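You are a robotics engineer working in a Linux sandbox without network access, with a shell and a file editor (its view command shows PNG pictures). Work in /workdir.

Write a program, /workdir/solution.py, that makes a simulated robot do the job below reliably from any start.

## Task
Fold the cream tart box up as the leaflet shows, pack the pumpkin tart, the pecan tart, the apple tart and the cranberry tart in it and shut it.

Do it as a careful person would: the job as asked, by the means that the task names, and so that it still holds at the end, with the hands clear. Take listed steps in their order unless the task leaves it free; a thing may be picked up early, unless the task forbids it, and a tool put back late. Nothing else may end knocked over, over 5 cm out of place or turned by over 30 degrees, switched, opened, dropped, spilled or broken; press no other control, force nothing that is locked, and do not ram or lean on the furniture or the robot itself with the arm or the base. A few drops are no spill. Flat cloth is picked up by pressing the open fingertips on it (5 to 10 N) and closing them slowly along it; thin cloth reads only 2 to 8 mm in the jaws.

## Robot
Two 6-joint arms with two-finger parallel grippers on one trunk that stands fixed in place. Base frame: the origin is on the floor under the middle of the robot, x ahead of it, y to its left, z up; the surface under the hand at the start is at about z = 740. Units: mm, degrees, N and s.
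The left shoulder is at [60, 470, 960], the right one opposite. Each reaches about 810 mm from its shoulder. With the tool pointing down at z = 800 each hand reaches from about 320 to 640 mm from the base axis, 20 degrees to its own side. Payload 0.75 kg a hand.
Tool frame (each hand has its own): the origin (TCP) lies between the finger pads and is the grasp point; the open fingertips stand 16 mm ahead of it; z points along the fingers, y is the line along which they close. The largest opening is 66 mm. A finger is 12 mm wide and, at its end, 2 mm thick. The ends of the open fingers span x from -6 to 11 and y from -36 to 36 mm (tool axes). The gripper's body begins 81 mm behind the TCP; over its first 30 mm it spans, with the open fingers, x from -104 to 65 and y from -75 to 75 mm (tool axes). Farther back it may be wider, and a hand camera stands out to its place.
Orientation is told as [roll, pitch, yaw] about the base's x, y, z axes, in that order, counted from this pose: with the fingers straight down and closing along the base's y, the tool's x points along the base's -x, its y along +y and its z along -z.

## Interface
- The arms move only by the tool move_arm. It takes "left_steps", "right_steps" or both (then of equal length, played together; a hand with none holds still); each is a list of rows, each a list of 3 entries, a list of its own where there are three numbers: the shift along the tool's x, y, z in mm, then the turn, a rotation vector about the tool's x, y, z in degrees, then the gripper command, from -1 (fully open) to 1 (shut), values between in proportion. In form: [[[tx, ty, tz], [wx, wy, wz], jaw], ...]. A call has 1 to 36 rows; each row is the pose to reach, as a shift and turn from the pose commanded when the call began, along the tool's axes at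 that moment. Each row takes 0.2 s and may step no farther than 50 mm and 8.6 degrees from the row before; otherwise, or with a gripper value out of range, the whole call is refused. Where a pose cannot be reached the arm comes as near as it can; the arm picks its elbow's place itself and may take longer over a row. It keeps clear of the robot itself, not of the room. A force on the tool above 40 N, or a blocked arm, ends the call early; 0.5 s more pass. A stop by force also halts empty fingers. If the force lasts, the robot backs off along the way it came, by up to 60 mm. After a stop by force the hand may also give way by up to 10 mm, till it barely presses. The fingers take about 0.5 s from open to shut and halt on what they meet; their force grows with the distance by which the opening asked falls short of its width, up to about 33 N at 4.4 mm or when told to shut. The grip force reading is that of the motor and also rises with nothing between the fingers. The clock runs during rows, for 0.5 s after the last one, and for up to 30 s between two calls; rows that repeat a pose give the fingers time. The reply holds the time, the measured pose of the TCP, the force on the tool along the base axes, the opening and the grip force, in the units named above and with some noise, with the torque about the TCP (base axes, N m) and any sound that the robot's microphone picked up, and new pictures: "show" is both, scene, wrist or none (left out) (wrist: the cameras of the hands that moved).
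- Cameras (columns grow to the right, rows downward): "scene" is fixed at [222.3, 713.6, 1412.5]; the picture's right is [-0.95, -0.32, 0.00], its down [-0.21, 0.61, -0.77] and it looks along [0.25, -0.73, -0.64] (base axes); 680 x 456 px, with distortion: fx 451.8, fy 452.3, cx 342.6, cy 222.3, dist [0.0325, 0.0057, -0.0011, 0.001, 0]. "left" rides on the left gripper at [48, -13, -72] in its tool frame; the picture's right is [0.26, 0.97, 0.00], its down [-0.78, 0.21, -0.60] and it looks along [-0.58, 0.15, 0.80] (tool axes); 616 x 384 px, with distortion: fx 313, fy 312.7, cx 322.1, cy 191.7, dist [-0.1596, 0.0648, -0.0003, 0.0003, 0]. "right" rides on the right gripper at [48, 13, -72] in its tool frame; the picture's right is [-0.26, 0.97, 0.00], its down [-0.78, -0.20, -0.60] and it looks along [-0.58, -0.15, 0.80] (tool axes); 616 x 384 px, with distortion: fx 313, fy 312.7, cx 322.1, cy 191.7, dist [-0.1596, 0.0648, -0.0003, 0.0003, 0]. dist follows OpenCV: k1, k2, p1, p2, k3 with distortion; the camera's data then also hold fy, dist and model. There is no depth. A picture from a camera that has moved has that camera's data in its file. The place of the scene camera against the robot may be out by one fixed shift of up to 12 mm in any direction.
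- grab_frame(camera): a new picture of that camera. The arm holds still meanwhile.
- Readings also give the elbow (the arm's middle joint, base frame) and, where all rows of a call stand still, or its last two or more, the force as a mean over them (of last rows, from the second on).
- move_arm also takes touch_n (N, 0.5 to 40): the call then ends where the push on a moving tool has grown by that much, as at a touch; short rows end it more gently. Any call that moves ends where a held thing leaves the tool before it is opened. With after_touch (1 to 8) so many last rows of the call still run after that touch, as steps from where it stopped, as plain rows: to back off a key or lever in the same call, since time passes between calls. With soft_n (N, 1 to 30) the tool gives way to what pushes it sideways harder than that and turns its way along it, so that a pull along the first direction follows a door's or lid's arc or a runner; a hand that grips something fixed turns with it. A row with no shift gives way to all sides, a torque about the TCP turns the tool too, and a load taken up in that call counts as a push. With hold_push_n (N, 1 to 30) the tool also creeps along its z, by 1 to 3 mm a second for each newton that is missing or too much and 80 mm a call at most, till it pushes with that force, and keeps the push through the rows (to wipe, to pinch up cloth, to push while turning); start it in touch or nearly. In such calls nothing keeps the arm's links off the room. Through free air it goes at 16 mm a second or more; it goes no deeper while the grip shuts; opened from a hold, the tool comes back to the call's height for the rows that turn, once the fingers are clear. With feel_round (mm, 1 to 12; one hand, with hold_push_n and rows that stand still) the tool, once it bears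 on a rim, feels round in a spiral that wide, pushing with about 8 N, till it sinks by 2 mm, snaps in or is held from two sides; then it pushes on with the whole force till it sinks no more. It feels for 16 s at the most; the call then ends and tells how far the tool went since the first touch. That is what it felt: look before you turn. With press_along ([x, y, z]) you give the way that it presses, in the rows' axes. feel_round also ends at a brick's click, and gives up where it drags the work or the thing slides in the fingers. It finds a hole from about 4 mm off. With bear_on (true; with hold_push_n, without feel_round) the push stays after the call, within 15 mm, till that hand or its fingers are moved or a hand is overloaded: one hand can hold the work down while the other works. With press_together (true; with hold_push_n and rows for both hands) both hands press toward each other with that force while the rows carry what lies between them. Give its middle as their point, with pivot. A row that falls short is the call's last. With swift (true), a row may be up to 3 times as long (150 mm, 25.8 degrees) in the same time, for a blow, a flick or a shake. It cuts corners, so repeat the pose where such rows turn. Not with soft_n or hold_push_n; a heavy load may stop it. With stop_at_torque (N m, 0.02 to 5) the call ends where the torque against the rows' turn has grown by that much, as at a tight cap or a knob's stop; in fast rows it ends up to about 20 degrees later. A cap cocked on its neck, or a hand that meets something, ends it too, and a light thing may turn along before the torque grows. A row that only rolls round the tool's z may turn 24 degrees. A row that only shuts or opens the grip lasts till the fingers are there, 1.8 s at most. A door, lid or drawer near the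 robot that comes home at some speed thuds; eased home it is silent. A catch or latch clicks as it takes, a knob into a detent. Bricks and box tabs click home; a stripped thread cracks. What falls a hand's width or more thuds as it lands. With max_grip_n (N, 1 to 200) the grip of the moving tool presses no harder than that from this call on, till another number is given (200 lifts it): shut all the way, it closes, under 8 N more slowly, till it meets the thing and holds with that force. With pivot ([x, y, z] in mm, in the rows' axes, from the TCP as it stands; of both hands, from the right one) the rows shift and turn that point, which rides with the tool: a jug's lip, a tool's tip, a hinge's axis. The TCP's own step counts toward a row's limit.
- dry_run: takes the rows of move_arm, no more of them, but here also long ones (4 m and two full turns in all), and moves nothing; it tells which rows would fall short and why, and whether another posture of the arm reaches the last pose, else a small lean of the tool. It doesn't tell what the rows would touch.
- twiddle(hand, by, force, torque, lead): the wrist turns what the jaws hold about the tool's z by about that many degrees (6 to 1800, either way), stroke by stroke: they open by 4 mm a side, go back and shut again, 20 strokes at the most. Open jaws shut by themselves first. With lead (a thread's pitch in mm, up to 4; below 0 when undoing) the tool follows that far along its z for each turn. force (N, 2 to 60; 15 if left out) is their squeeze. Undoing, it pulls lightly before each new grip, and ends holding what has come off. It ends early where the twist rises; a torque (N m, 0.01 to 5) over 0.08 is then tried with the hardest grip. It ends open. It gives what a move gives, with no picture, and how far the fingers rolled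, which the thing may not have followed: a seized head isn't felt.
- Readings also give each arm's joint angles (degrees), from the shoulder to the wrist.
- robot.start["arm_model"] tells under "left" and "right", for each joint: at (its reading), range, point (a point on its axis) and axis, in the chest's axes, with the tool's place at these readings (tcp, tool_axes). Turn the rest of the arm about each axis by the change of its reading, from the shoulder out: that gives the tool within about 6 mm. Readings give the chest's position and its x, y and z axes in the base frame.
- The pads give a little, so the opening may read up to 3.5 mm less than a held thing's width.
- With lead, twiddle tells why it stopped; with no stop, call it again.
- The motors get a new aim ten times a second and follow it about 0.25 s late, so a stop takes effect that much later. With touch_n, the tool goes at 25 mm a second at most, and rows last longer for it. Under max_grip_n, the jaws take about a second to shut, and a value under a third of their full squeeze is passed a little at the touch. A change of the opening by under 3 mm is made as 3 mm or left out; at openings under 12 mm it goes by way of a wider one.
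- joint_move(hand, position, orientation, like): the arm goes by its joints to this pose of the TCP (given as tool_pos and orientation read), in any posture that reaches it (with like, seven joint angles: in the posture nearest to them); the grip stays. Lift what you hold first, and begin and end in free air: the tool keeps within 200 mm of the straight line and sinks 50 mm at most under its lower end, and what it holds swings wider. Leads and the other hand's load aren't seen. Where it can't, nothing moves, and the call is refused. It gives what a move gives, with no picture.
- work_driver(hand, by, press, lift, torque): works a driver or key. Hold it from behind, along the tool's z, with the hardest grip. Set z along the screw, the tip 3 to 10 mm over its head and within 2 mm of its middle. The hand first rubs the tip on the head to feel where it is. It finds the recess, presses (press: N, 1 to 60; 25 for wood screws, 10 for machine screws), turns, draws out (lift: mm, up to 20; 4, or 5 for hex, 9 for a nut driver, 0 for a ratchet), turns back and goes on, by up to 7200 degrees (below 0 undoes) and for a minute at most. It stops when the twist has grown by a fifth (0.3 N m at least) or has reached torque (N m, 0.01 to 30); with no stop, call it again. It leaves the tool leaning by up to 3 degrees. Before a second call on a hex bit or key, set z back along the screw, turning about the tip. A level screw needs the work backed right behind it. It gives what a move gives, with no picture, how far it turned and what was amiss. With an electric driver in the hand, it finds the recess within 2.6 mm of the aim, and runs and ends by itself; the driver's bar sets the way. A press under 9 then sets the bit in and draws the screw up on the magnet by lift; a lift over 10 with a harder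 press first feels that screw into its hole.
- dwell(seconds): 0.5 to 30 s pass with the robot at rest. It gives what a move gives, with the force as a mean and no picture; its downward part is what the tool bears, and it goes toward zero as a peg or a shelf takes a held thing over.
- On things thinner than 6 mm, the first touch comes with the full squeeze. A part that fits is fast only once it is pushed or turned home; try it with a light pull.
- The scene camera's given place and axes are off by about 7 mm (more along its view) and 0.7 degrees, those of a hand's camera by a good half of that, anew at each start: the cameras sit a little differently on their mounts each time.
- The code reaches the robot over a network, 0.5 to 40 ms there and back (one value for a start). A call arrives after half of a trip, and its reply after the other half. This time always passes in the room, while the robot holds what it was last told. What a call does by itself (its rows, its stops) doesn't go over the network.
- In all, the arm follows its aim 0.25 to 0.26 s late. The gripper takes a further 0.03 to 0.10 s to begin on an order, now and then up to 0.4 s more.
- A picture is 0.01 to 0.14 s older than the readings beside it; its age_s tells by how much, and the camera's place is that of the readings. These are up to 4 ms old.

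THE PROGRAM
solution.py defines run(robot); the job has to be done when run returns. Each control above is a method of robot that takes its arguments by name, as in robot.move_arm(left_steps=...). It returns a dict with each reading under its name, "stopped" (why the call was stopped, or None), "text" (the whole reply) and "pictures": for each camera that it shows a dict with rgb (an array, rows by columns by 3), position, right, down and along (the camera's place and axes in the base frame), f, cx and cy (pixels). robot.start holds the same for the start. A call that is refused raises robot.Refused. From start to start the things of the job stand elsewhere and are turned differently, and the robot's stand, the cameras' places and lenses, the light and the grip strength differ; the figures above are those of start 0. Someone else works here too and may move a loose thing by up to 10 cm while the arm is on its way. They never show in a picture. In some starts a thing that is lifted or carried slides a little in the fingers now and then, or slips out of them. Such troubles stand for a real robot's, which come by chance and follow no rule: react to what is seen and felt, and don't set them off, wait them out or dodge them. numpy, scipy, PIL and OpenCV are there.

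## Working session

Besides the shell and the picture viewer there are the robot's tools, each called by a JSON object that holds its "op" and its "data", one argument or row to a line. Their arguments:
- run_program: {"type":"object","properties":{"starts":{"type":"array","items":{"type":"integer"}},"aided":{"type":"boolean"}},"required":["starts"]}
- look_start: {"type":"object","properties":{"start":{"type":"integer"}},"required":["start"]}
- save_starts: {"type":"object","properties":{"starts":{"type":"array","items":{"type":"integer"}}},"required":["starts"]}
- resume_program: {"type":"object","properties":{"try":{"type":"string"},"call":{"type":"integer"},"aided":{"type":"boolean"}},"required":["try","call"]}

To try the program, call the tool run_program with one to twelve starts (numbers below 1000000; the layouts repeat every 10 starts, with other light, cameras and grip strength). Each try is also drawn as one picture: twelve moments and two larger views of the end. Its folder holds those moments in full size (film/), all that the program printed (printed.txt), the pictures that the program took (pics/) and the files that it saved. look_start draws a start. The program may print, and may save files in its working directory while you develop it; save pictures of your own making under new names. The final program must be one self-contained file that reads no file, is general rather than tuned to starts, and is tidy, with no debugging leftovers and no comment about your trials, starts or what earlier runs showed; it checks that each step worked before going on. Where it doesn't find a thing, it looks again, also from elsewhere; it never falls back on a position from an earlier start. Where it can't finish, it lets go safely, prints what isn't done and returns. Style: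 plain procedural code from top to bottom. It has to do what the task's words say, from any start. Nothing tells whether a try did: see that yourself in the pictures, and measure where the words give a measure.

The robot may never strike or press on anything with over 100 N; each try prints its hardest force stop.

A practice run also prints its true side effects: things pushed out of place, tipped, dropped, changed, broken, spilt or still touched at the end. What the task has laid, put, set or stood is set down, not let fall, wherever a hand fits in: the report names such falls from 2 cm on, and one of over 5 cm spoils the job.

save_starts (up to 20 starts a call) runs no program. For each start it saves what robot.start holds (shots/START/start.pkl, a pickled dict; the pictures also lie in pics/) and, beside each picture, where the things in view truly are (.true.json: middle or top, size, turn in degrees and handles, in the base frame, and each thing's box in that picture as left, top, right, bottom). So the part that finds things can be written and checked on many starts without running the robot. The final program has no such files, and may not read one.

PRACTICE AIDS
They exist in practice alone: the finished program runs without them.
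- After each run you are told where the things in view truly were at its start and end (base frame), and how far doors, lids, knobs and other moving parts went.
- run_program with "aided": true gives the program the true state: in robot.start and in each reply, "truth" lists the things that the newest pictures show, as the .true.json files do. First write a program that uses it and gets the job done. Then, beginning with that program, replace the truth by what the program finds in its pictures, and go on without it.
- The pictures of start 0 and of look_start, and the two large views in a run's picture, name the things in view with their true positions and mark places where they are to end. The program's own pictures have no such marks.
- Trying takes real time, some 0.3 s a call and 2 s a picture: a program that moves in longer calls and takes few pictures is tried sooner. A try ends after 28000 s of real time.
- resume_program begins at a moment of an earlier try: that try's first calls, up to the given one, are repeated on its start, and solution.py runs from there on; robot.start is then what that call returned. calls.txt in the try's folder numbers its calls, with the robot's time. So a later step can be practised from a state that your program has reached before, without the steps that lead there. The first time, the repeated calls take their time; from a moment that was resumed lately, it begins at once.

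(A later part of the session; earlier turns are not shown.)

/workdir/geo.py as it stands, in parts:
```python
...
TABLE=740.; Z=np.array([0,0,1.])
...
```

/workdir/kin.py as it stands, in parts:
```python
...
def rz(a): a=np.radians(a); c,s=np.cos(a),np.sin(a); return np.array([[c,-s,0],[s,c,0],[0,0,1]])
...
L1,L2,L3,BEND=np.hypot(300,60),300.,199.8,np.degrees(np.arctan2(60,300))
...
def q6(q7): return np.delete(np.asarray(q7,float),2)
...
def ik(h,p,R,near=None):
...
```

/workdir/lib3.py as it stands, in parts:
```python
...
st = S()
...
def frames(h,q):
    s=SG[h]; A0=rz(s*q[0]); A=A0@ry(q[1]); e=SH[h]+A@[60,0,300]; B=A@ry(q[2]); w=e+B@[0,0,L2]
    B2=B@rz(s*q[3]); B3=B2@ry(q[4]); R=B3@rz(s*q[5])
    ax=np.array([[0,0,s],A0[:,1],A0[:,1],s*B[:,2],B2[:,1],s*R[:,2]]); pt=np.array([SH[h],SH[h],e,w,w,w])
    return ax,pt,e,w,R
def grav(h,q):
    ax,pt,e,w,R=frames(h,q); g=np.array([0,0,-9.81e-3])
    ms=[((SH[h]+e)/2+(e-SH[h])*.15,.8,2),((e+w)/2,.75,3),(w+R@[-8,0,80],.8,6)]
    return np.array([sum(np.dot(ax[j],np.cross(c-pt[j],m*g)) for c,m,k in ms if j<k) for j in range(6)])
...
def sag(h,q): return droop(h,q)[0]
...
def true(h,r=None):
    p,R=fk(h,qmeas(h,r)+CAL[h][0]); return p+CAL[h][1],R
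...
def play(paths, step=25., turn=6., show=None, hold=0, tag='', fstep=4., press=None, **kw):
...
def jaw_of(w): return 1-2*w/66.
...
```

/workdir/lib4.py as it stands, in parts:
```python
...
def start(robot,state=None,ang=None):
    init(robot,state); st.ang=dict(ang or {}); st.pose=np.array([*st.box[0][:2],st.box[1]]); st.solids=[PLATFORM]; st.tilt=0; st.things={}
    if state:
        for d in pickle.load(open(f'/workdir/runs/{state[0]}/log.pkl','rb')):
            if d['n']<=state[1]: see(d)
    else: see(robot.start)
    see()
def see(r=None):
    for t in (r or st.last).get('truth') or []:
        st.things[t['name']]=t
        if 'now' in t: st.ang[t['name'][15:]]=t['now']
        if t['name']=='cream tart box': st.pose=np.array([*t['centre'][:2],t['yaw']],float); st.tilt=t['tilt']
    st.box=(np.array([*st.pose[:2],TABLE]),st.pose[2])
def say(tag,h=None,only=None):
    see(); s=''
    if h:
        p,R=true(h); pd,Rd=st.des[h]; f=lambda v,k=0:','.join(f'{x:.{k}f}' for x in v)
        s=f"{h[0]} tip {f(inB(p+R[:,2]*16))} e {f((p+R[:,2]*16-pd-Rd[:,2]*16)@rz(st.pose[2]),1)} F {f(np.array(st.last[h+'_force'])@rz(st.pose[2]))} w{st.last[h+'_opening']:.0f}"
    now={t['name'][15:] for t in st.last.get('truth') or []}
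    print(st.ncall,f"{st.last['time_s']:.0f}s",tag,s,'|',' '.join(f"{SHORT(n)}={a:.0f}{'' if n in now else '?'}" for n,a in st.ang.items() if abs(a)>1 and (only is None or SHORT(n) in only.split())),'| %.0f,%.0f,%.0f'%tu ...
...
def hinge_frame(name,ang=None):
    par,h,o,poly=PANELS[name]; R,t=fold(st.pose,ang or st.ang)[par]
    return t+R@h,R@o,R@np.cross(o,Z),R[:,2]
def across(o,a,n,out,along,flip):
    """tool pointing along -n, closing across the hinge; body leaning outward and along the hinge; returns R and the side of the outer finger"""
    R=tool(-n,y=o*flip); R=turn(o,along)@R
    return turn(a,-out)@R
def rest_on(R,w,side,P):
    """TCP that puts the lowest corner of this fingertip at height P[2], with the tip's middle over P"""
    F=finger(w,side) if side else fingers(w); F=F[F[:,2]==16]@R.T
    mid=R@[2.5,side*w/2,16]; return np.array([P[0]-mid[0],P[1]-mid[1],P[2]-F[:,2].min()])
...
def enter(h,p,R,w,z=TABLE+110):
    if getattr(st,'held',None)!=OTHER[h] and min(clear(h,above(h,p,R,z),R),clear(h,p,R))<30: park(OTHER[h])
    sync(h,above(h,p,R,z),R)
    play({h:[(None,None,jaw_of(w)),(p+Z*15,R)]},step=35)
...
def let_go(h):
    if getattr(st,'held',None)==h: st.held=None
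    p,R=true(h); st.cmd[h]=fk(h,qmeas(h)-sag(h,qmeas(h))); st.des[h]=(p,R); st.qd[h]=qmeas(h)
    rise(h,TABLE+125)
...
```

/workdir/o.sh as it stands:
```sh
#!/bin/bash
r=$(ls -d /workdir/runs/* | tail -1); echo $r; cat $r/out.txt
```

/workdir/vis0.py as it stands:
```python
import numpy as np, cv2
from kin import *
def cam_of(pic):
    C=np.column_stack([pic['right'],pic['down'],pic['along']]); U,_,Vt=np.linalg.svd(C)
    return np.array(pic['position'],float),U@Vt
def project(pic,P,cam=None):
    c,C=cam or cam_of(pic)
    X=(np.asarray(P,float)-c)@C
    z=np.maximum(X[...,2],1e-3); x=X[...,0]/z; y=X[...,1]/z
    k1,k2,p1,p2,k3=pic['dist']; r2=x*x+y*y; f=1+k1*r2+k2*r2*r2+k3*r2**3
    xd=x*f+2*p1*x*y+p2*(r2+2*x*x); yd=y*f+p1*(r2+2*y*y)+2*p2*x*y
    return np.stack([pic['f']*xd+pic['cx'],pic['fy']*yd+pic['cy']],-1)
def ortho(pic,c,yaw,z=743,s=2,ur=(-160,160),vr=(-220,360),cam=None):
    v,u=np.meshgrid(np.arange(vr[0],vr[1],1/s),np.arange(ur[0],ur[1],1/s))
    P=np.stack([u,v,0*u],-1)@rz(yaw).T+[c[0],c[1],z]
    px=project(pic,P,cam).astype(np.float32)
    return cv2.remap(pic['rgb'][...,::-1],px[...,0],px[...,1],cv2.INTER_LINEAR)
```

```bash
cd /workdir; ls runs/034_start0/film; python - <<'E'
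import pickle,numpy as np
from kin import *
L=pickle.load(open('runs/034_start0/log.pkl','rb'))
for d in L:
    if 63<=d['n']<=68: print(d['n'],d['time_s'],np.round(np.array(d['left_wrist_torque'])@rz(14),2),d['left_force'],d.get('left_mean force'),d['left_tool_pos'],d['left_orientation'],d['left_opening'],d['left_finger_force'])
print([d for d in L if d['n']==67][0]['text'])
L=pickle.load(open('runs/029_start0/log.pkl','rb'))
for d in L:
    if 3<=d['n']<=8: print(d['n'],d['time_s'],np.round(np.array(d['right_wrist_torque'])@rz(14),2),d['right_force'],d.get('right_mean force'),d['right_tool_pos'],d['right_opening'],d['right_finger_force'])
E
```

```text
00_291s.png
01_291s.png
02_321s.png
03_321s.png
04_321s.png
05_339s.png
06_339s.png
07_359s.png
08_359s.png
09_359s.png
10_362s.png
11_362s.png
63 341.9 [0.09 0.05 0.  ] [-0.4, 0.4, 2.5] None [479.7, 165.4, 765.4] [-4.4, 1.0, -81.4] 65.8 0.0
64 344.1 [ 0.21 -0.4   0.17] [-8.5, 4.7, 16.9] [-8.73, 6.43, 20.64] [480.6, 165.1, 759.0] [-4.2, 0.9, -80.7] 65.0 0.1
65 345.6 [ 0.29  0.72 -0.13] [-4.2, 3.6, 17.1] [-1.37, 2.01, 12.93] [485.4, 161.0, 760.1] [-2.3, -0.1, -81.9] 66.0 0.8
66 347.2 [ 0.15  0.54 -0.13] [-6.3, 6.2, 18.7] [-7.99, 6.84, 21.64] [485.9, 160.6, 759.7] [-3.2, -0.1, -82.2] 66.0 0.6
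67 358.8 [0.05 0.01 0.  ] [0.6, -1.4, -0.7] [1.56, -1.87, -0.18] [468.5, 160.2, 766.1] [32.2, 3.6, -80.1] 5.7 0.0
68 360.5 [-0.01  0.07 -0.12] [2.1, 1.6, 8.2] [2.33, 0.91, 6.89] [479.4, 164.0, 777.4] [33.4, 3.0, -79.5] 65.0 0.1
time_s: 358.8
left_tool_pos: [468.5, 160.2, 766.1]
left_orientation: [32.2, 3.6, -80.1]
left_force: [0.6, -1.4, -0.7]
left_mean force: [1.56, -1.87, -0.18]
left_wrist_torque: [0.05, 0.02, 0.0]
left_opening: 5.7
left_finger_force: 0.0
left_joint angles: [47.9, 41.3, 0.0, 93.4, -47.9, 40.2, 3.0]
left_elbow: [223.0, 289.9, 1146.2]
right_tool_pos: [356.7, -334.8, 955.9]
right_orientation: [1.7, -17.1, 29.8]
right_force: [0.5, -0.2, 1.0]
right_mean force: [0.69, 0.17, -0.46]
right_wrist_torque: [-0.01, -0.01, 0.02]
right_opening: 65.8
right_finger_force: 0.0
right_joint angles: [22.1, -12.5, 0.0, 125.9, 5.2, 50.0, -10.8]
right_elbow: [54.1, -473.2, 1265.8]
left joints allow a turn about the tool's z of: [170.0, -170.0]
chest position: [-0.1, 0.2, 960.0]
chest axes: [[1.0, 0.0, 0.0], [0.0, 1.0, 0.0], [0.0, 0.0, 1.0]]
3 5.9 [-0.09 -0.02 -0.06] [-0.9, -2.1, 5.3] None [336.2, -59.6, 756.3] 65.8 0.1
4 8.2 [-0.01  0.52  0.15] [-5.5, -8.4, 16.0] [-4.83, -7.55, 16.01] [336.6, -58.6, 756.2] 66.0 0.3
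5 10.4 [-0.08 -0.13 -0.07] [-3.9, -4.4, 6.7] [-3.93, -5.34, 7.49] [340.2, -55.9, 756.2] 56.4 3.1
6 11.5 [-0.17 -0.61 -0.1 ] [-6.1, -7.7, 17.1] None [343.4, -52.5, 760.6] 53.8 6.4
7 12.7 [-0.17 -0.65 -0.1 ] [-4.9, -7.0, 16.2] None [346.3, -51.3, 765.1] 53.6 5.3
8 14.4 [-0.16 -0.52  0.  ] [-5.1, -5.8, 16.5] None [353.0, -49.0, 772.3] 50.7 6.0
```

View /workdir/runs/034_start0/film.png

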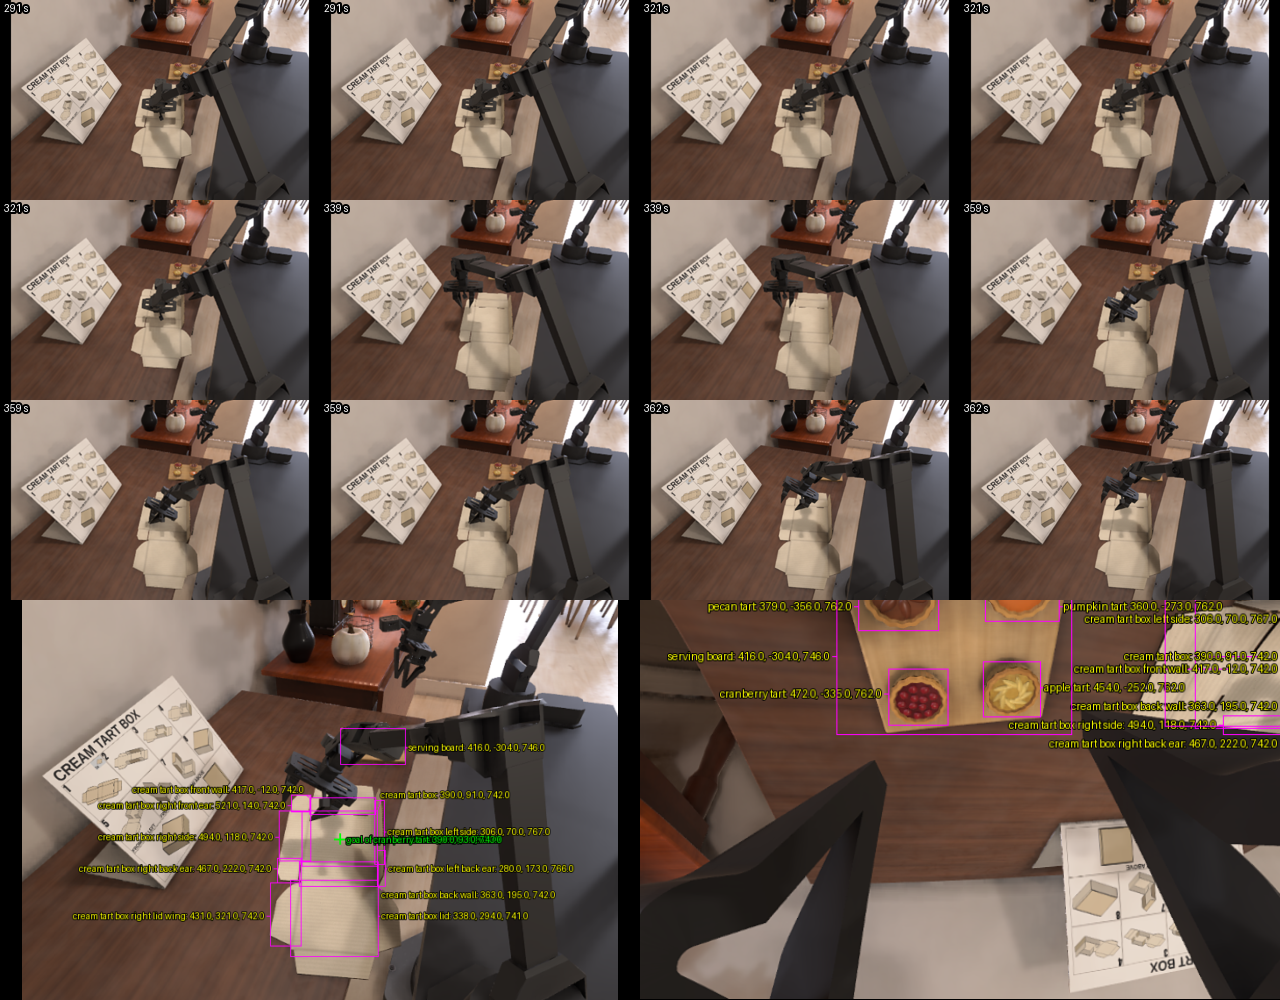

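```bash
cd /workdir; cat > solution.py <<'E'
import sys; sys.path.insert(0,'/workdir')
from lib4 import *
@guard
def run(robot):
    start(robot,('033_start0',60)); say('start'); h='left'; name='right side'; width=50.7
    for err,s,along,flip in ((0,-45,0,1),(-1,-20,0,1),(1,-45,-20,1),(0,-20,-20,-1)):
        see(); c,o,a,n=hinge_frame(name); print('trial',err,s,along,flip)
        def O(out,w,r,z=0,j=None,F=None): R=across(o,a,n,out+err,along,flip); return rest_on(R,w,flip,c+a*s+o*(r+1)+Z*(z-1.5)),R,j,F
        def I(out,w,r,j=None,F=None): R=across(o,a,n,out+err,along,flip); return rest_on(R,w,-flip,c+a*s+o*r+Z*1.5),R,j,F
        def T(t): say(t+' tq %.2f tilt %.1f ff %.0f'%(np.dot(st.last[h+'_wrist_torque'],a),np.degrees(np.arcsin(-flip*true(h)[1][2,1])),st.last[h+'_finger_force']),h,'RS')
        enter(h,*O(4.5,66,width+5)[:2],66,TABLE+60); play({h:[O(4.5,66,width+5,3)]},step=8); T('hover')
        play({h:[O(4.5,66,width+5,0,None,-2*Z)]*3+[O(4.5,66,width-3,0,None,-2*Z-2*o)]},step=2,hold=2,press=2); T('slid')
        p=true(h); r=np.dot(p[0]+p[1]@[2.5,flip*33,16]-c,o)
        play({h:[O(4.5,66,r,0,None,-16*Z)]},hold=2); T('pressed')
        for out,w in ((3.5,63),(2.5,60),(1.5,57),(.5,54)):
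            play({h:[O(out,w,r,0,jaw_of(w))]},max_grip_n=12,turn=.5); T(f'sweep {out}')
        play({h:[I(-8,54,r-55)]},turn=2,hold=1,press=16); T('turn')
        play({h:[I(2,54,r-55)]},turn=3); play({h:[(None,None,-1,[0,0,0])]},max_grip_n=200); let_go(h); say('end')
E
```

```text
(no output)
```

{"op": "resume_program", "data": {
  "try": "033_start0",
  "call": 60,
  "aided": true
}}

```text
start 0: the program ran to its end; ended at 411 s after 52 calls; force stops 0; side effects: none; picture: runs/035_start0/film.png
truly, at the start (base frame, mm): cream tart box middle [425.0, 19.0, 741.0], turned 13.0 degrees; pumpkin tart middle [360.0, -273.0, 762.0], turned -77.0 degrees; cream tart box inside top [424.0, 21.0, 743.0], turned 13.0 degrees; pecan tart middle [379.0, -356.0, 762.0], turned -37.0 degrees; apple tart middle [454.0, -252.0, 762.0], turned 3.0 degrees; cranberry tart middle [472.0, -335.0, 762.0], turned 43.0 degrees; cream tart box left side middle [321.0, -5.0, 741.0], turned to 0.0 degrees (shut 90.0, open 0.0); cream tart box left front ear middle [345.0, -110.0, 741.0], turned to -0.0 degrees (shut 90.0, open 0.0); cream tart box left back ear middle [296.0, 99.0, 741.0], turned to 0.0 degrees (shut 90.0, open 0.0); cream tart box front wall middle [449.0, -85.0, 741.0], turned to -0.0 degrees (shut 90.0, open 0.0); cream tart box back wall middle [400.0, 124.0, 741.0], turned to -0.0 degrees (shut 90.0, open 0.0); cream tart box wall top middle [456.0, -113.0, 741.0], turned to -0.0 degrees (shut 90.0, open 0.0); cream tart box inner wall middle [463.0, -141.0, 741.0], turned to -0.0 degrees (shut 90.0, open 0.0); cream tart box left lid wing middle [282.0, 204.0, 741.0], turned to 0.0 degrees (shut 90.0, open 0.0); serving board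 middle [416.0, -304.0, 746.0], turned -77.0 degrees; cream tart box right side middle [529.0, 44.0, 741.0], turned to -0.0 degrees (shut 90.0, open 0.0)
truly, at the end (base frame, mm): cream tart box middle [402.0, 90.0, 742.0], turned 14.0 degrees; pumpkin tart middle [360.0, -273.0, 762.0], turned -77.0 degrees; cream tart box inside top [402.0, 92.0, 743.0], turned 14.0 degrees; pecan tart middle [379.0, -356.0, 762.0], turned -37.0 degrees; apple tart middle [454.0, -252.0, 762.0], turned 3.0 degrees; cranberry tart middle [472.0, -335.0, 762.0], turned 43.0 degrees; cream tart box right side middle [506.0, 116.0, 742.0], turned to 0.0 degrees (shut 90.0, open 0.0); cream tart box right back ear middle [480.0, 220.0, 742.0], turned to 0.3 degrees (shut 90.0, open 0.0); cream tart box right front ear middle [532.0, 12.0, 742.0], turned to 0.3 degrees (shut 90.0, open 0.0); cream tart box back wall middle [376.0, 194.0, 742.0], turned to 0.0 degrees (shut 90.0, open 0.0); serving board middle [416.0, -304.0, 746.0], turned -77.0 degrees; cream tart box front wall middle [428.0, -14.0, 742.0], turned to 0.2 degrees (shut 90.0, open 0.0); cream tart box left side middle [318.0, 69.0, 767.0], turned to 78.6 degrees (shut 90.0, open 0.0); cream tart box right lid wing middle [445.0, 320.0, 742.0], turned to 0.0 degrees (shut 90.0, open 0.0); cream tart box left back ear middle [293.0, 173.0, 766.0], turned to 0.0 degrees (shut 90.0, open 0.0); cream tart box wall top middle [435.0, -42.0, 742.0], turned to -0.0 degrees (shut 90.0, open 0.0)
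truly, parts that move: cream tart box left side turns from 90 (shut) to 0 (open) degrees: 0 at the start, 0 to 78.7 on the way, 78.6 at the end; cream tart box left front ear turns from 90 (shut) to 0 (open) degrees: -0 at the start, -0 to -0 on the way, -0 at the end; cream tart box left back ear turns from 90 (shut) to 0 (open) degrees: 0 at the start, 0 to 0 on the way, 0 at the end; cream tart box front wall turns from 90 (shut) to 0 (open) degrees: -0 at the start, -0 to 0.3 on the way, 0.2 at the end; cream tart box back wall turns from 90 (shut) to 0 (open) degrees: -0 at the start, -0.3 to 0.1 on the way, 0 at the end; cream tart box wall top turns from 90 (shut) to 0 (open) degrees: -0 at the start, -0 to -0 on the way, -0 at the end; cream tart box inner wall turns from 90 (shut) to 0 (open) degrees: -0 at the start, -0 to -0 on the way, 0 at the end; cream tart box left lid wing turns from 90 (shut) to 0 (open) degrees: 0 at the start, 0 to 0 on the way, 0 at the end
```

```bash
cd /workdir; ./o.sh
```

```text
/workdir/runs/035_start0
60 338s start  | LS=79 | 386,96,14 
trial 0 -45 0 1
63 341s hover tq -0.06 tilt 4.6 ff 0 l tip 106,43,5 e 0.4,0.8,-0.7 F 0,-1,1 w66 |  | 386,96,14 
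64 344s slid tq 0.13 tilt 3.7 ff 0 l tip 105,43,1 e 8.0,0.8,-1.6 F 5,-2,4 w66 |  | 386,96,14 
65 346s pressed tq 0.59 tilt 4.3 ff 0 l tip 106,43,1 e 0.1,0.8,-1.6 F -9,10,20 w64 |  | 386,96,14 
66 347s sweep 3.5 tq 0.43 tilt 3.8 ff 0 l tip 106,42,0 e -2.0,-0.0,-1.9 F -7,9,22 w64 |  | 386,96,14 
67 348s sweep 2.5 tq 0.18 tilt 2.9 ff 0 l tip 108,43,-1 e -0.7,0.1,-1.9 F -5,5,19 w60 |  | 386,96,14 
68 348s sweep 1.5 tq -0.82 tilt 2.0 ff 4 l tip 107,41,0 e -1.3,-2.2,-0.5 F -4,3,20 w58 |  | 388,96,14 
69 350s sweep 0.5 tq -0.86 tilt 0.9 ff 3 l tip 107,41,1 e -2.4,-3.6,0.5 F -4,4,22 w56 |  | 389,95,14 
70 351s turn tq -0.60 tilt -7.9 ff 0 l tip 105,41,5 e -1.2,-3.9,-1.9 F -0,0,17 w55 |  | 390,95,14 
73 355s end  | LS=79 | 388,95,14 
trial -1 -20 0 1
76 358s hover tq -0.08 tilt 3.7 ff 0 l tip 102,18,3 e -2.9,0.3,-1.7 F -2,2,2 w66 |  | 388,95,14 
77 361s slid tq 0.12 tilt 3.0 ff 1 l tip 103,18,-0 e 5.6,0.1,-2.1 F 5,-3,2 w66 |  | 388,95,14 
78 363s pressed tq 0.53 tilt 3.4 ff 0 l tip 103,17,0 e -0.9,-0.6,-1.7 F -6,8,18 w65 |  | 388,95,14 
79 364s sweep 3.5 tq -0.02 tilt 2.6 ff 0 l tip 104,17,-0 e -1.5,-0.8,-1.7 F -5,5,20 w64 |  | 388,95,14 
80 365s sweep 2.5 tq -0.83 tilt 1.6 ff 3 l tip 102,15,0 e -3.6,-2.7,-0.6 F -3,3,20 w61 |  | 389,95,14 
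81 366s sweep 1.5 tq -0.86 tilt 1.0 ff 8 l tip 102,14,1 e -3.9,-3.5,0.9 F -4,4,20 w60 |  | 390,95,14 
82 367s sweep 0.5 tq -0.90 tilt -0.5 ff 10 l tip 102,14,2 e -4.7,-5.0,2.4 F -4,4,21 w58 | RS=3 | 391,94,14 
83 369s turn tq -0.58 tilt -9.1 ff 0 l tip 100,15,6 e -3.5,-4.8,-1.2 F -2,1,17 w54 |  | 392,94,14 
86 373s end  | LS=79 | 396,94,14 
trial 1 -45 -20 1
89 377s hover tq -0.06 tilt 5.8 ff 0 l tip 104,45,7 e -1.4,1.9,-1.6 F -1,1,1 w66 |  | 396,94,14 
90 379s slid tq 0.17 tilt 4.5 ff 0 l tip 105,44,4 e 7.6,1.5,-2.1 F 5,-1,5 w66 |  | 396,94,14 
91 381s pressed tq 0.52 tilt 5.4 ff 0 l tip 106,44,5 e 0.1,1.0,-1.4 F -8,7,19 w65 |  | 396,94,14 
92 382s sweep 3.5 tq 0.43 tilt 5.0 ff 0 l tip 106,44,3 e -1.7,1.0,-2.1 F -7,7,21 w64 |  | 396,94,14 
93 383s sweep 2.5 tq 0.41 tilt 3.9 ff 0 l tip 109,44,3 e -0.2,0.9,-1.3 F -7,8,21 w60 |  | 396,94,14 
94 384s sweep 1.5 tq 0.04 tilt 3.0 ff 0 l tip 108,43,2 e -0.3,0.6,-1.6 F -6,5,18 w56 |  | 398,95,14 
95 385s sweep 0.5 tq -0.75 tilt 1.8 ff 3 l tip 106,44,3 e -0.9,-0.8,-0.8 F -2,6,22 w54 |  | 401,93,14 
96 387s turn tq -0.69 tilt -6.9 ff 1 l tip 106,43,8 e 1.1,-2.0,-1.2 F -2,3,18 w53 |  | 401,93,14 
99 391s end  | LS=79 | 399,93,14 
trial 0 -20 -20 -1
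102 396s hover tq -0.07 tilt 5.0 ff 0 l tip 103,24,4 e -2.6,1.4,-2.8 F -2,2,2 w66 |  | 399,93,14 
103 399s slid tq 0.13 tilt 3.9 ff 0 l tip 103,23,1 e 6.2,0.4,-2.9 F 4,0,4 w66 |  | 399,93,14 
104 400s pressed tq 0.63 tilt 4.6 ff 0 l tip 104,23,1 e -0.2,0.5,-2.9 F -10,11,20 w64 |  | 399,93,14 
105 402s sweep 3.5 tq 0.56 tilt 3.9 ff 0 l tip 105,22,1 e -1.0,-0.1,-2.2 F -9,10,23 w64 |  | 399,93,14 
106 403s sweep 2.5 tq 0.16 tilt 3.0 ff 0 l tip 107,22,-0 e -0.7,-0.2,-2.5 F -6,7,20 w58 |  | 399,93,14 
107 404s sweep 1.5 tq -0.73 tilt 1.9 ff 3 l tip 107,22,1 e 0.3,-1.9,-1.0 F -2,3,19 w58 |  | 402,92,14 
108 405s sweep 0.5 tq -0.72 tilt 0.9 ff 3 l tip 105,23,1 e -1.2,-3.7,-0.4 F -4,5,20 w55 |  | 404,90,14 
109 407s turn tq -0.58 tilt -8.0 ff 0 l tip 105,23,5 e 0.4,-3.8,-2.8 F -0,1,16 w54 |  | 404,90,14 
112 411s end  | LS=79 | 402,90,14 
```

```bash
cd /workdir; cat > solution.py <<'E'
import sys; sys.path.insert(0,'/workdir')
from lib4 import *
@guard
def run(robot):
    start(robot,('033_start0',60)); say('start'); h='left'; name='right side'; width=50.7
    for N,s,along,flip,top in ((7,-45,0,1,8),(7,-20,-20,1,8),(12,-45,-20,-1,8),(5,-20,-30,1,8),(7,-45,-10,1,34)):
        see(); c,o,a,n=hinge_frame(name); print('trial',N,s,along,flip)
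        def I(out,w,j=None,F=None,z=0): R=across(o,a,n,out,along,flip); return rest_on(R,w,-flip,c+a*s+o*(width-63+(66-w)/2)+Z*(1.5+z)),R,j,F
        tq=lambda:np.dot(st.last[h+'_wrist_torque'],a)
        def T(t): say(t+' tq %.2f tilt %.1f ff %.0f'%(tq(),np.degrees(np.arcsin(-flip*true(h)[1][2,1])),st.last[h+'_finger_force']),h,'RS')
        out=3.2; enter(h,*I(out,66)[:2],66,TABLE+60); play({h:[I(out,66,z=3)]},step=8); play({h:[I(out,66,None,-15*Z)]},hold=1); T('pressed')
        while tq()>-.15 and out>0: out-=.25+max(tq(),0)*.6; play({h:[I(out,66)]}); T(f'sweep {out:.1f}')
        play({h:[I(out,66,1)]},max_grip_n=N); T('grip'); w=st.last[h+'_opening']
        for b in sorted({8,min(top,20),top}):
            play({h:[I(-b,w)]},turn=2.5); T('turn')
        if top<10: play({h:[I(2,w)]},turn=3)
        play({h:[(None,None,-1,[0,0,0])]},max_grip_n=200); let_go(h); say('end')
E
```

```text
(no output)
```

{"op": "resume_program", "data": {
  "try": "033_start0",
  "call": 60,
  "aided": true
}}

```text
start 0: the program ran to its end; ended at 445 s after 66 calls; force stops 0; side effects: none; picture: runs/036_start0/film.png
truly, at the start (base frame, mm): cream tart box middle [425.0, 19.0, 741.0], turned 13.0 degrees; pumpkin tart middle [360.0, -273.0, 762.0], turned -77.0 degrees; cream tart box inside top [424.0, 21.0, 743.0], turned 13.0 degrees; pecan tart middle [379.0, -356.0, 762.0], turned -37.0 degrees; apple tart middle [454.0, -252.0, 762.0], turned 3.0 degrees; cranberry tart middle [472.0, -335.0, 762.0], turned 43.0 degrees; cream tart box left side middle [321.0, -5.0, 741.0], turned to 0.0 degrees (shut 90.0, open 0.0); cream tart box left front ear middle [345.0, -110.0, 741.0], turned to -0.0 degrees (shut 90.0, open 0.0); cream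 tart box left back ear middle [296.0, 99.0, 741.0], turned to 0.0 degrees (shut 90.0, open 0.0); cream tart box front wall middle [449.0, -85.0, 741.0], turned to -0.0 degrees (shut 90.0, open 0.0); cream tart box back wall middle [400.0, 124.0, 741.0], turned to -0.0 degrees (shut 90.0, open 0.0); cream tart box wall top middle [456.0, -113.0, 741.0], turned to -0.0 degrees (shut 90.0, open 0.0); cream tart box inner wall middle [463.0, -141.0, 741.0], turned to -0.0 degrees (shut 90.0, open 0.0); cream tart box left lid wing middle [282.0, 204.0, 741.0], turned to 0.0 degrees (shut 90.0, open 0.0); serving board middle [416.0, -304.0, 746.0], turned -77.0 degrees; cream tart box right side middle [529.0, 44.0, 741.0], turned to -0.0 degrees (shut 90.0, open 0.0)
truly, at the end (base frame, mm): cream tart box middle [446.0, 99.0, 742.0], turned 12.0 degrees; pumpkin tart middle [360.0, -273.0, 762.0], turned -77.0 degrees; cream tart box inside top [445.0, 101.0, 743.0], turned 12.0 degrees; pecan tart middle [379.0, -356.0, 762.0], turned -37.0 degrees; apple tart middle [454.0, -252.0, 762.0], turned 3.0 degrees; cranberry tart middle [472.0, -335.0, 762.0], turned 43.0 degrees; cream tart box right side middle [550.0, 122.0, 742.0], turned to 0.0 degrees (shut 90.0, open 0.0); cream tart box right back ear middle [527.0, 226.0, 742.0], turned to 0.1 degrees (shut 90.0, open 0.0); cream tart box back wall middle [423.0, 204.0, 742.0], turned to -0.0 degrees (shut 90.0, open 0.0); cream tart box right front ear middle [573.0, 17.0, 742.0], turned to 0.3 degrees (shut 90.0, open 0.0); serving board middle [416.0, -304.0, 746.0], turned -77.0 degrees; cream tart box left side middle [361.0, 80.0, 767.0], turned to 78.3 degrees (shut 90.0, open 0.0); cream tart box right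 lid wing middle [495.0, 327.0, 742.0], turned to 0.0 degrees (shut 90.0, open 0.0); cream tart box front wall middle [468.0, -6.0, 742.0], turned to 0.0 degrees (shut 90.0, open 0.0); cream tart box left back ear middle [338.0, 185.0, 766.0], turned to 0.0 degrees (shut 90.0, open 0.0); cream tart box lid middle [401.0, 303.0, 741.0], turned to 0.0 degrees (shut 90.0, open 0.0)
truly, parts that move: cream tart box left side turns from 90 (shut) to 0 (open) degrees: 0 at the start, 0 to 78.7 on the way, 78.3 at the end; cream tart box left front ear turns from 90 (shut) to 0 (open) degrees: -0 at the start, -0 to -0 on the way, -0 at the end; cream tart box left back ear turns from 90 (shut) to 0 (open) degrees: 0 at the start, 0 to 0 on the way, 0 at the end; cream tart box front wall turns from 90 (shut) to 0 (open) degrees: -0 at the start, -0 to 0.3 on the way, 0 at the end; cream tart box back wall turns from 90 (shut) to 0 (open) degrees: -0 at the start, -0.3 to 0.1 on the way, -0 at the end; cream tart box wall top turns from 90 (shut) to 0 (open) degrees: -0 at the start, -0 to -0 on the way, -0 at the end; cream tart box inner wall turns from 90 (shut) to 0 (open) degrees: -0 at the start, -0 to -0 on the way, -0 at the end; cream tart box left lid wing turns from 90 (shut) to 0 (open) degrees: 0 at the start, 0 to 0 on the way, 0 at the end
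```

```bash
cd /workdir; ./o.sh
```

```text
/workdir/runs/036_start0
60 338s start  | LS=79 | 386,96,14 
trial 7 -45 0 1
64 343s pressed tq 0.13 tilt 3.3 ff 0 l tip 102,43,1 e 0.3,0.6,-0.5 F -1,2,7 w66 |  | 386,96,14 
65 344s sweep 2.9 tq 0.29 tilt 2.8 ff 0 l tip 103,43,-0 e 0.5,0.6,-1.7 F -1,-1,6 w66 |  | 386,96,14 
66 344s sweep 2.5 tq 0.10 tilt 2.7 ff 0 l tip 103,43,1 e 1.0,0.6,-1.1 F 1,-1,6 w66 |  | 386,96,14 
67 345s sweep 2.1 tq -0.47 tilt 2.4 ff 0 l tip 103,43,0 e 1.0,0.8,-1.3 F 3,-3,10 w66 |  | 386,96,14 
68 351s grip tq -0.34 tilt 2.3 ff 5 l tip 100,43,-0 e -0.8,0.6,-2.2 F 1,-1,6 w61 |  | 387,96,14 
69 353s turn tq -0.10 tilt -7.8 ff 0 l tip 96,43,5 e -2.9,-0.3,-2.3 F 1,-1,1 w51 |  | 389,96,14 
72 357s end  | LS=79 | 396,98,14 
trial 7 -20 -20 1
76 362s pressed tq 0.09 tilt 3.1 ff 0 l tip 101,19,3 e -1.1,1.6,-0.6 F 0,0,8 w66 |  | 396,98,14 
77 363s sweep 2.9 tq 0.22 tilt 2.8 ff 0 l tip 101,19,3 e -1.2,1.5,-1.0 F -0,-1,9 w66 |  | 396,98,14 
78 364s sweep 2.5 tq 0.13 tilt 2.6 ff 0 l tip 101,20,3 e -1.0,1.9,-1.6 F 1,-0,10 w66 |  | 396,98,14 
79 364s sweep 2.2 tq -0.12 tilt 2.6 ff 0 l tip 101,20,2 e -1.4,1.9,-2.0 F 2,-1,8 w66 |  | 396,98,14 
80 365s sweep 1.9 tq -0.24 tilt 2.4 ff 0 l tip 101,19,3 e -0.8,1.7,-2.0 F 2,-1,9 w66 |  | 396,98,14 
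81 371s grip tq -0.37 tilt 2.1 ff 5 l tip 101,19,3 e -1.7,1.4,-1.5 F 2,-2,6 w62 |  | 396,98,14 
82 373s turn tq -0.18 tilt -7.4 ff 0 l tip 93,19,8 e -5.0,-0.1,-2.3 F 0,-1,4 w46 |  | 400,97,14 
85 378s end  | LS=78 | 417,99,14 
trial 12 -45 -20 -1
89 384s pressed tq 0.23 tilt 3.1 ff 0 l tip 102,49,0 e -0.4,1.5,-1.9 F 0,0,10 w65 |  | 417,99,14 
90 385s sweep 2.8 tq 0.23 tilt 3.1 ff 0 l tip 101,48,0 e -1.0,1.1,-2.2 F 1,1,9 w65 |  | 417,99,14 
91 386s sweep 2.4 tq 0.10 tilt 2.6 ff 0 l tip 102,49,0 e -0.4,1.3,-2.3 F 0,1,10 w65 |  | 417,99,14 
92 386s sweep 2.1 tq 0.04 tilt 2.7 ff 0 l tip 102,49,0 e -0.4,1.3,-2.4 F 1,-0,8 w65 |  | 417,99,14 
93 387s sweep 1.8 tq -0.41 tilt 2.2 ff 0 l tip 102,48,1 e -0.3,0.9,-2.3 F 3,-1,8 w66 |  | 417,99,14 
94 393s grip tq -0.14 tilt 1.7 ff 6 l tip 114,49,2 e 3.8,4.2,-1.4 F 3,-0,6 w35 |  | 410,98,15 
95 394s turn tq -0.16 tilt -7.4 ff 0 l tip 107,48,3 e -1.9,3.3,-4.1 F 0,0,8 w16 |  | 411,98,15 
98 399s end  | LS=78 | 424,100,13 
trial 5 -20 -30 1
102 406s pressed tq 0.15 tilt 2.8 ff 0 l tip 103,20,4 e 0.5,1.8,-1.0 F 0,0,7 w66 |  | 424,100,13 
103 406s sweep 2.9 tq 0.04 tilt 2.7 ff 0 l tip 103,20,3 e 0.5,1.9,-2.0 F 1,-1,9 w66 |  | 424,100,13 
104 407s sweep 2.6 tq 0.07 tilt 2.7 ff 0 l tip 103,20,3 e 0.5,1.9,-2.1 F 1,-0,8 w66 |  | 424,100,13 
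105 408s sweep 2.3 tq -0.25 tilt 2.5 ff 0 l tip 102,19,3 e 0.1,1.6,-2.3 F 4,-2,9 w66 |  | 424,100,13 
106 413s grip tq -0.17 tilt 2.5 ff 5 l tip 101,20,4 e 0.2,1.7,-1.6 F 3,-2,6 w59 |  | 425,100,13 
107 416s turn tq -0.13 tilt -7.5 ff 0 l tip 89,18,8 e -5.5,-0.9,-3.1 F 0,-1,4 w33 |  | 432,99,14 
110 421s end  | LS=78 | 455,102,13 
trial 7 -45 -10 1
114 426s pressed tq 0.16 tilt 3.5 ff 0 l tip 101,43,2 e -1.5,0.7,-0.8 F -2,2,10 w65 |  | 455,102,13 
115 427s sweep 2.9 tq 0.21 tilt 3.3 ff 0 l tip 100,43,1 e -1.7,1.0,-1.6 F -2,2,10 w65 |  | 455,102,13 
116 427s sweep 2.5 tq 0.23 tilt 3.0 ff 0 l tip 101,43,1 e -1.5,0.9,-2.0 F 0,-1,10 w65 |  | 455,102,13 
117 428s sweep 2.1 tq 0.04 tilt 2.7 ff 0 l tip 101,44,0 e -1.6,1.4,-3.0 F 1,-0,10 w65 |  | 455,102,13 
118 429s sweep 1.8 tq -0.01 tilt 2.6 ff 0 l tip 100,43,1 e -1.9,0.7,-2.2 F 1,-1,9 w65 |  | 455,102,13 
119 430s sweep 1.6 tq -0.09 tilt 2.5 ff 0 l tip 101,43,1 e -1.7,0.9,-2.4 F -1,-0,8 w65 |  | 455,102,13 
120 430s sweep 1.3 tq -0.51 tilt 1.9 ff 1 l tip 101,44,1 e -1.2,1.2,-2.6 F 2,-2,9 w66 |  | 455,102,13 
121 436s grip tq -0.26 tilt 1.4 ff 4 l tip 102,43,1 e -0.0,1.0,-2.5 F 3,-3,6 w58 |  | 455,102,13 
122 438s turn tq -0.28 tilt -7.6 ff 1 l tip 98,43,6 e -2.6,0.3,-2.9 F 1,-2,8 w44 |  | 456,102,13 
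123 440s turn tq 0.02 tilt -19.2 ff 26 l tip 87,47,4 e -5.6,4.1,-10.6 F 0,-0,-0 w0 |  | 463,103,13 
124 442s turn tq 0.02 tilt -32.6 ff 26 l tip 86,50,4 e -5.1,7.2,-17.7 F 4,-4,-2 w0 |  | 461,103,13 
126 445s end  | LS=78 | 446,99,12 
```

```bash
cd /workdir; cat > solution.py <<'E'
import sys; sys.path.insert(0,'/workdir')
from lib4 import *
@guard
def run(robot):
    start(robot,('033_start0',60)); say('start'); h='left'; name='right side'; width=50.7
    for N,s,along,flip,top,FF,P in ((8,-45,0,1,8,27,None),(8,-20,-20,1,8,20,20),(12,-45,-20,-1,8,27,None),(12,-20,-30,1,8,20,20),(8,-45,-10,1,34,20,20)):
        see(); c,o,a,n=hinge_frame(name); print('trial',N,s,along,flip,FF,P)
        def I(out,w,j=None,F=None,z=0): R=across(o,a,n,out,along,flip); return rest_on(R,w,-flip,c+a*s+o*(width-63+(66-w)/2)+Z*(1.5+z)),R,j,F
        tq=lambda:np.dot(st.last[h+'_wrist_torque'],a)
        def T(t): say(t+' tq %.2f tilt %.1f ff %.0f'%(tq(),np.degrees(np.arcsin(-flip*true(h)[1][2,1])),st.last[h+'_finger_force']),h,'RS')
        out=3.; enter(h,*I(out,66)[:2],66,TABLE+60); play({h:[I(out,66,z=3)]},step=8); play({h:[I(out,66,None,-FF*Z)]},hold=3 if P else 1,press=P); T('pressed')
        while tq()>-.25 and out>0: out-=.3+max(tq(),0)*.8; play({h:[I(out,66)]})
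        T(f'sweep {out:.1f}')
        play({h:[I(out,66,1)]},max_grip_n=N); T('grip'); w=st.last[h+'_opening']
        for b in sorted({8,min(top,20),top}):
            play({h:[I(-b,w)]},turn=2.5,press=P); T('turn')
        if top<10: play({h:[I(2,w)]},turn=3,press=P)
        play({h:[(None,None,jaw_of(min(66,w+3)),[0,0,0])]},max_grip_n=200,fstep=10); let_go(h); say('end')
E
```

```text
(no output)
```

{"op": "resume_program", "data": {
  "try": "033_start0",
  "call": 60,
  "aided": true
}}

```text
start 0: the program ran to its end; ended at 362 s after 14 calls; force stops 1, the hardest at 44 N; side effects: tart box right side is still touched; picture: runs/037_start0/film.png
truly, at the start (base frame, mm): cream tart box middle [425.0, 19.0, 741.0], turned 13.0 degrees; pumpkin tart middle [360.0, -273.0, 762.0], turned -77.0 degrees; cream tart box inside top [424.0, 21.0, 743.0], turned 13.0 degrees; pecan tart middle [379.0, -356.0, 762.0], turned -37.0 degrees; apple tart middle [454.0, -252.0, 762.0], turned 3.0 degrees; cranberry tart middle [472.0, -335.0, 762.0], turned 43.0 degrees; cream tart box left side middle [321.0, -5.0, 741.0], turned to 0.0 degrees (shut 90.0, open 0.0); cream tart box left front ear middle [345.0, -110.0, 741.0], turned to -0.0 degrees (shut 90.0, open 0.0); cream tart box left back ear middle [296.0, 99.0, 741.0], turned to 0.0 degrees (shut 90.0, open 0.0); cream tart box front wall middle [449.0, -85.0, 741.0], turned to -0.0 degrees (shut 90.0, open 0.0); cream tart box back wall middle [400.0, 124.0, 741.0], turned to -0.0 degrees (shut 90.0, open 0.0); cream tart box wall top middle [456.0, -113.0, 741.0], turned to -0.0 degrees (shut 90.0, open 0.0); cream tart box inner wall middle [463.0, -141.0, 741.0], turned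 to -0.0 degrees (shut 90.0, open 0.0); cream tart box left lid wing middle [282.0, 204.0, 741.0], turned to 0.0 degrees (shut 90.0, open 0.0); serving board middle [416.0, -304.0, 746.0], turned -77.0 degrees; cream tart box right side middle [529.0, 44.0, 741.0], turned to -0.0 degrees (shut 90.0, open 0.0)
truly, at the end (base frame, mm): cream tart box middle [393.0, 97.0, 742.0], turned 14.0 degrees; pumpkin tart middle [360.0, -273.0, 762.0], turned -77.0 degrees; cream tart box inside top [392.0, 99.0, 743.0], turned 14.0 degrees; pecan tart middle [379.0, -356.0, 762.0], turned -37.0 degrees; apple tart middle [454.0, -252.0, 762.0], turned 3.0 degrees; cranberry tart middle [472.0, -335.0, 762.0], turned 43.0 degrees; cream tart box right side middle [497.0, 123.0, 742.0], turned to -0.0 degrees (shut 90.0, open 0.0); cream tart box right back ear middle [471.0, 227.0, 742.0], turned to 0.3 degrees (shut 90.0, open 0.0); cream tart box right front ear middle [522.0, 19.0, 742.0], turned to 0.3 degrees (shut 90.0, open 0.0); cream tart box back wall middle [367.0, 201.0, 742.0], turned to -0.0 degrees (shut 90.0, open 0.0); cream tart box front wall middle [418.0, -7.0, 742.0], turned to 0.1 degrees (shut 90.0, open 0.0); cream tart box wall top middle [425.0, -35.0, 742.0], turned to -0.0 degrees (shut 90.0, open 0.0); cream tart box left side middle [309.0, 77.0, 767.0], turned to 78.6 degrees (shut 90.0, open 0.0); cream tart box right lid wing middle [436.0, 327.0, 742.0], turned to 0.0 degrees (shut 90.0, open 0.0); cream tart box left back ear middle [283.0, 180.0, 766.0], turned to 0.0 degrees (shut 90.0, open 0.0); cream tart box inner wall middle [432.0, -63.0, 742.0], turned to -0.0 degrees (shut 90.0, open 0.0)
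truly, parts that move: cream tart box left side turns from 90 (shut) to 0 (open) degrees: 0 at the start, 0 to 78.7 on the way, 78.6 at the end; cream tart box left front ear turns from 90 (shut) to 0 (open) degrees: -0 at the start, -0 to -0 on the way, -0 at the end; cream tart box left back ear turns from 90 (shut) to 0 (open) degrees: 0 at the start, 0 to 0 on the way, 0 at the end; cream tart box front wall turns from 90 (shut) to 0 (open) degrees: -0 at the start, -0 to 0.3 on the way, 0.1 at the end; cream tart box back wall turns from 90 (shut) to 0 (open) degrees: -0 at the start, -0.3 to -0 on the way, -0 at the end; cream tart box wall top turns from 90 (shut) to 0 (open) degrees: -0 at the start, -0 to -0 on the way, -0 at the end; cream tart box inner wall turns from 90 (shut) to 0 (open) degrees: -0 at the start, -0 to -0 on the way, -0 at the end; cream tart box left lid wing turns from 90 (shut) to 0 (open) degrees: 0 at the start, 0 to 0 on the way, 0 at the end
```

```bash
cd /workdir; ./o.sh
```

```text
/workdir/runs/037_start0
60 338s start  | LS=79 | 386,96,14 
trial 8 -45 0 1 27 None
64 343s pressed tq 0.52 tilt 2.9 ff 0 l tip 103,44,0 e 0.6,1.5,-1.2 F -1,-1,16 w66 |  | 386,96,14 
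65 344s sweep 2.3 tq -0.42 tilt 2.4 ff 0 l tip 103,44,1 e 0.8,1.4,-1.2 F 4,-5,11 w66 |  | 386,96,14 
66 350s grip tq -0.38 tilt 2.6 ff 6 l tip 101,44,0 e -1.6,1.9,-1.6 F 2,-2,10 w62 |  | 386,96,14 
67 352s turn tq -0.52 tilt -7.5 ff 9 l tip 101,42,6 e -1.7,1.1,-1.6 F 5,-6,10 w61 | RS=12 | 386,96,15 
70 356s end  | LS=79 | 393,97,14 
trial 8 -20 -20 1 20 20
  !!  stopped in row 6 (left hand): the force on the tool passed its limit at 44 N (the readings are from after the stop); the commanded pose is now the measured one []
Traceback (most recent call last):
  File "/workdir/lib3.py", line 126, in run
    try: f(robot)
         ~^^^^^^^
  File "solution.py", line 11, in run
    out=3.; enter(h,*I(out,66)[:2],66,TABLE+60); play({h:[I(out,66,z=3)]},step=8); play({h:[I(out,66,None,-FF*Z)]},hold=3 if P else 1,press=P); T('pressed')
                                                                                   ~~~~^^^^^^^^^^^^^^^^^^^^^^^^^^^^^^^^^^^^^^^^^^^^^^^^^^^^^^^
  File "/workdir/lib3.py", line 90, in play
    if 'touch_n' not in kw: raise RuntimeError('stopped')
                            ^^^^^^^^^^^^^^^^^^^^^^^^^^^^^
RuntimeError: stopped
```

```bash
cd /workdir; python - <<'E'
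from lib3 import *
np.set_printoptions(precision=2)
for run,ns in (('037',range(62,69)),('036',list(range(62,70))+[113,114,120]),):
    L=pickle.load(open(f'runs/{run}_start0/log.pkl','rb'))
    for d in L:
        if d['n'] in ns and d['tag']!='start':
            h='left'; q=q6(d[h+'_joint angles']); qc=ik(h,*d['st']['cmd'][h],q); F=np.array(d[h+'_force']); M=np.array(d[h+'_wrist_torque'])
            ax,pt,e,w,R=frames(h,q); tau=-(np.cross(ax,w+R[:,2]*L3-pt)@F/1000+ax@M)
            dq=qc-q+sag(h,q)
            print(d['n'],'dq',dq,'tau',tau,'F',F,'FF',d['st']['force'][h][2], 'G',grav(h,q)[1:3])
E
```

```text
62 dq [ 0.07  0.86  0.4  -0.03 -0.3  -0.01] tau [-0.25  1.2   0.72 -0.09 -0.01 -0.01] F [ 0.4 -0.9  2.3] FF 0.0 G [8.46 3.06]
63 dq [ 0.07  0.82  0.45 -0.   -0.52 -0.07] tau [ 0.03  0.89  0.01  0.03 -0.45  0.  ] F [-1.1  0.9  2.5] FF 0.0 G [8.49 3.03]
64 dq [-0.03  2.41  1.16  0.12 -0.16 -0.09] tau [-0.6   8.84  4.51  0.05  0.13 -0.07] F [-0.2 -1.4 16.4] FF -27.0 G [8.48 3.01]
65 dq [ 0.31  0.97  1.37 -0.35 -0.33  0.29] tau [-0.02  6.71  4.81 -0.43  0.97 -0.01] F [ 5.5 -4.1 10.8] FF -27.0 G [8.47 3.01]
66 dq [ 0.11  1.06  1.07 -0.25 -0.43 -0.01] tau [ 0.07  5.54  3.34 -0.36  0.29 -0.01] F [ 2.6 -1.8  9.9] FF -27.0 G [8.45 3.  ]
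67 dq [ 0.26  1.13  1.01 -0.57  0.17  0.46] tau [0.19 6.19 4.99 0.04 1.29 0.03] F [ 6.4 -4.2  9.8] FF -27.0 G [8.12 2.95]
68 dq [0.08 2.45 0.48 0.22 0.08 0.28] tau [ 0.13  8.48  3.74  0.2  -0.41 -0.  ] F [-1.2  1.2 16.8] FF -27.0 G [8.46 3.02]
62 dq [ 0.01  1.07  0.01  0.03  0.22 -0.13] tau [-0.28  1.26  0.82 -0.09  0.05 -0.01] F [ 0.6 -1.1  2.3] FF 0.0 G [8.45 3.06]
63 dq [ 0.01  1.04  0.06 -0.04  0.1  -0.1 ] tau [ 0.03  1.01  0.23  0.01 -0.32 -0.01] F [-0.6  0.5  2.5] FF 0.0 G [8.48 3.03]
64 dq [ 0.01  1.22  0.47 -0.14 -0.19 -0.12] tau [ 0.2   3.1   0.89  0.19 -0.57  0.02] F [-1.7  1.8  6.9] FF -15.0 G [8.49 3.02]
65 dq [ 0.01  0.67  0.59 -0.04 -0.14 -0.05] tau [-0.51  3.53  1.78 -0.06  0.08 -0.06] F [-0.6 -0.9  6.5] FF -15.0 G [8.49 3.02]
66 dq [ 0.27  0.42  1.   -0.28 -0.6   0.08] tau [ 0.17  3.06  1.71  0.1   0.14 -0.03] F [ 0.9 -0.3  5.5] FF -15.0 G [8.49 3.02]
67 dq [ 0.27  0.35  1.1  -0.23 -0.74  0.19] tau [ 0.11  5.51  3.45 -0.34  0.3  -0.02] F [ 3.3 -2.2  9.8] FF -15.0 G [8.48 3.02]
68 dq [ 0.07  0.45  0.7  -0.13 -0.44  0.09] tau [ 0.18  3.09  1.76 -0.08 -0.05  0.05] F [ 1.7 -0.7  5.9] FF -15.0 G [8.47 3.01]
69 dq [-0.14  0.56  0.57 -0.06 -0.26  0.06] tau [-0.12  0.72  0.74 -0.05  0.22 -0.03] F [ 1.1 -1.2  1. ] FF -15.0 G [8.13 2.95]
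113 dq [ 0.08  0.72  0.25  0.14 -0.52 -0.21] tau [-0.43  0.2  -0.78 -0.09 -0.88 -0.02] F [-3.7  1.4  1.9] FF 0.0 G [9.06 3.26]
114 dq [ 0.08  1.31  0.55 -0.27 -0.39 -0.27] tau [ 0.25  5.19  1.92 -0.07 -0.54 -0.13] F [-2.7  1.9 10.2] FF -15.0 G [9.06 3.26]
120 dq [ 0.14  0.43  1.14 -0.3  -0.82 -0.09] tau [ 0.23  5.49  3.15 -0.47  0.19 -0.04] F [ 2.7 -1.1  9.4] FF -15.0 G [9.01 3.25]
```

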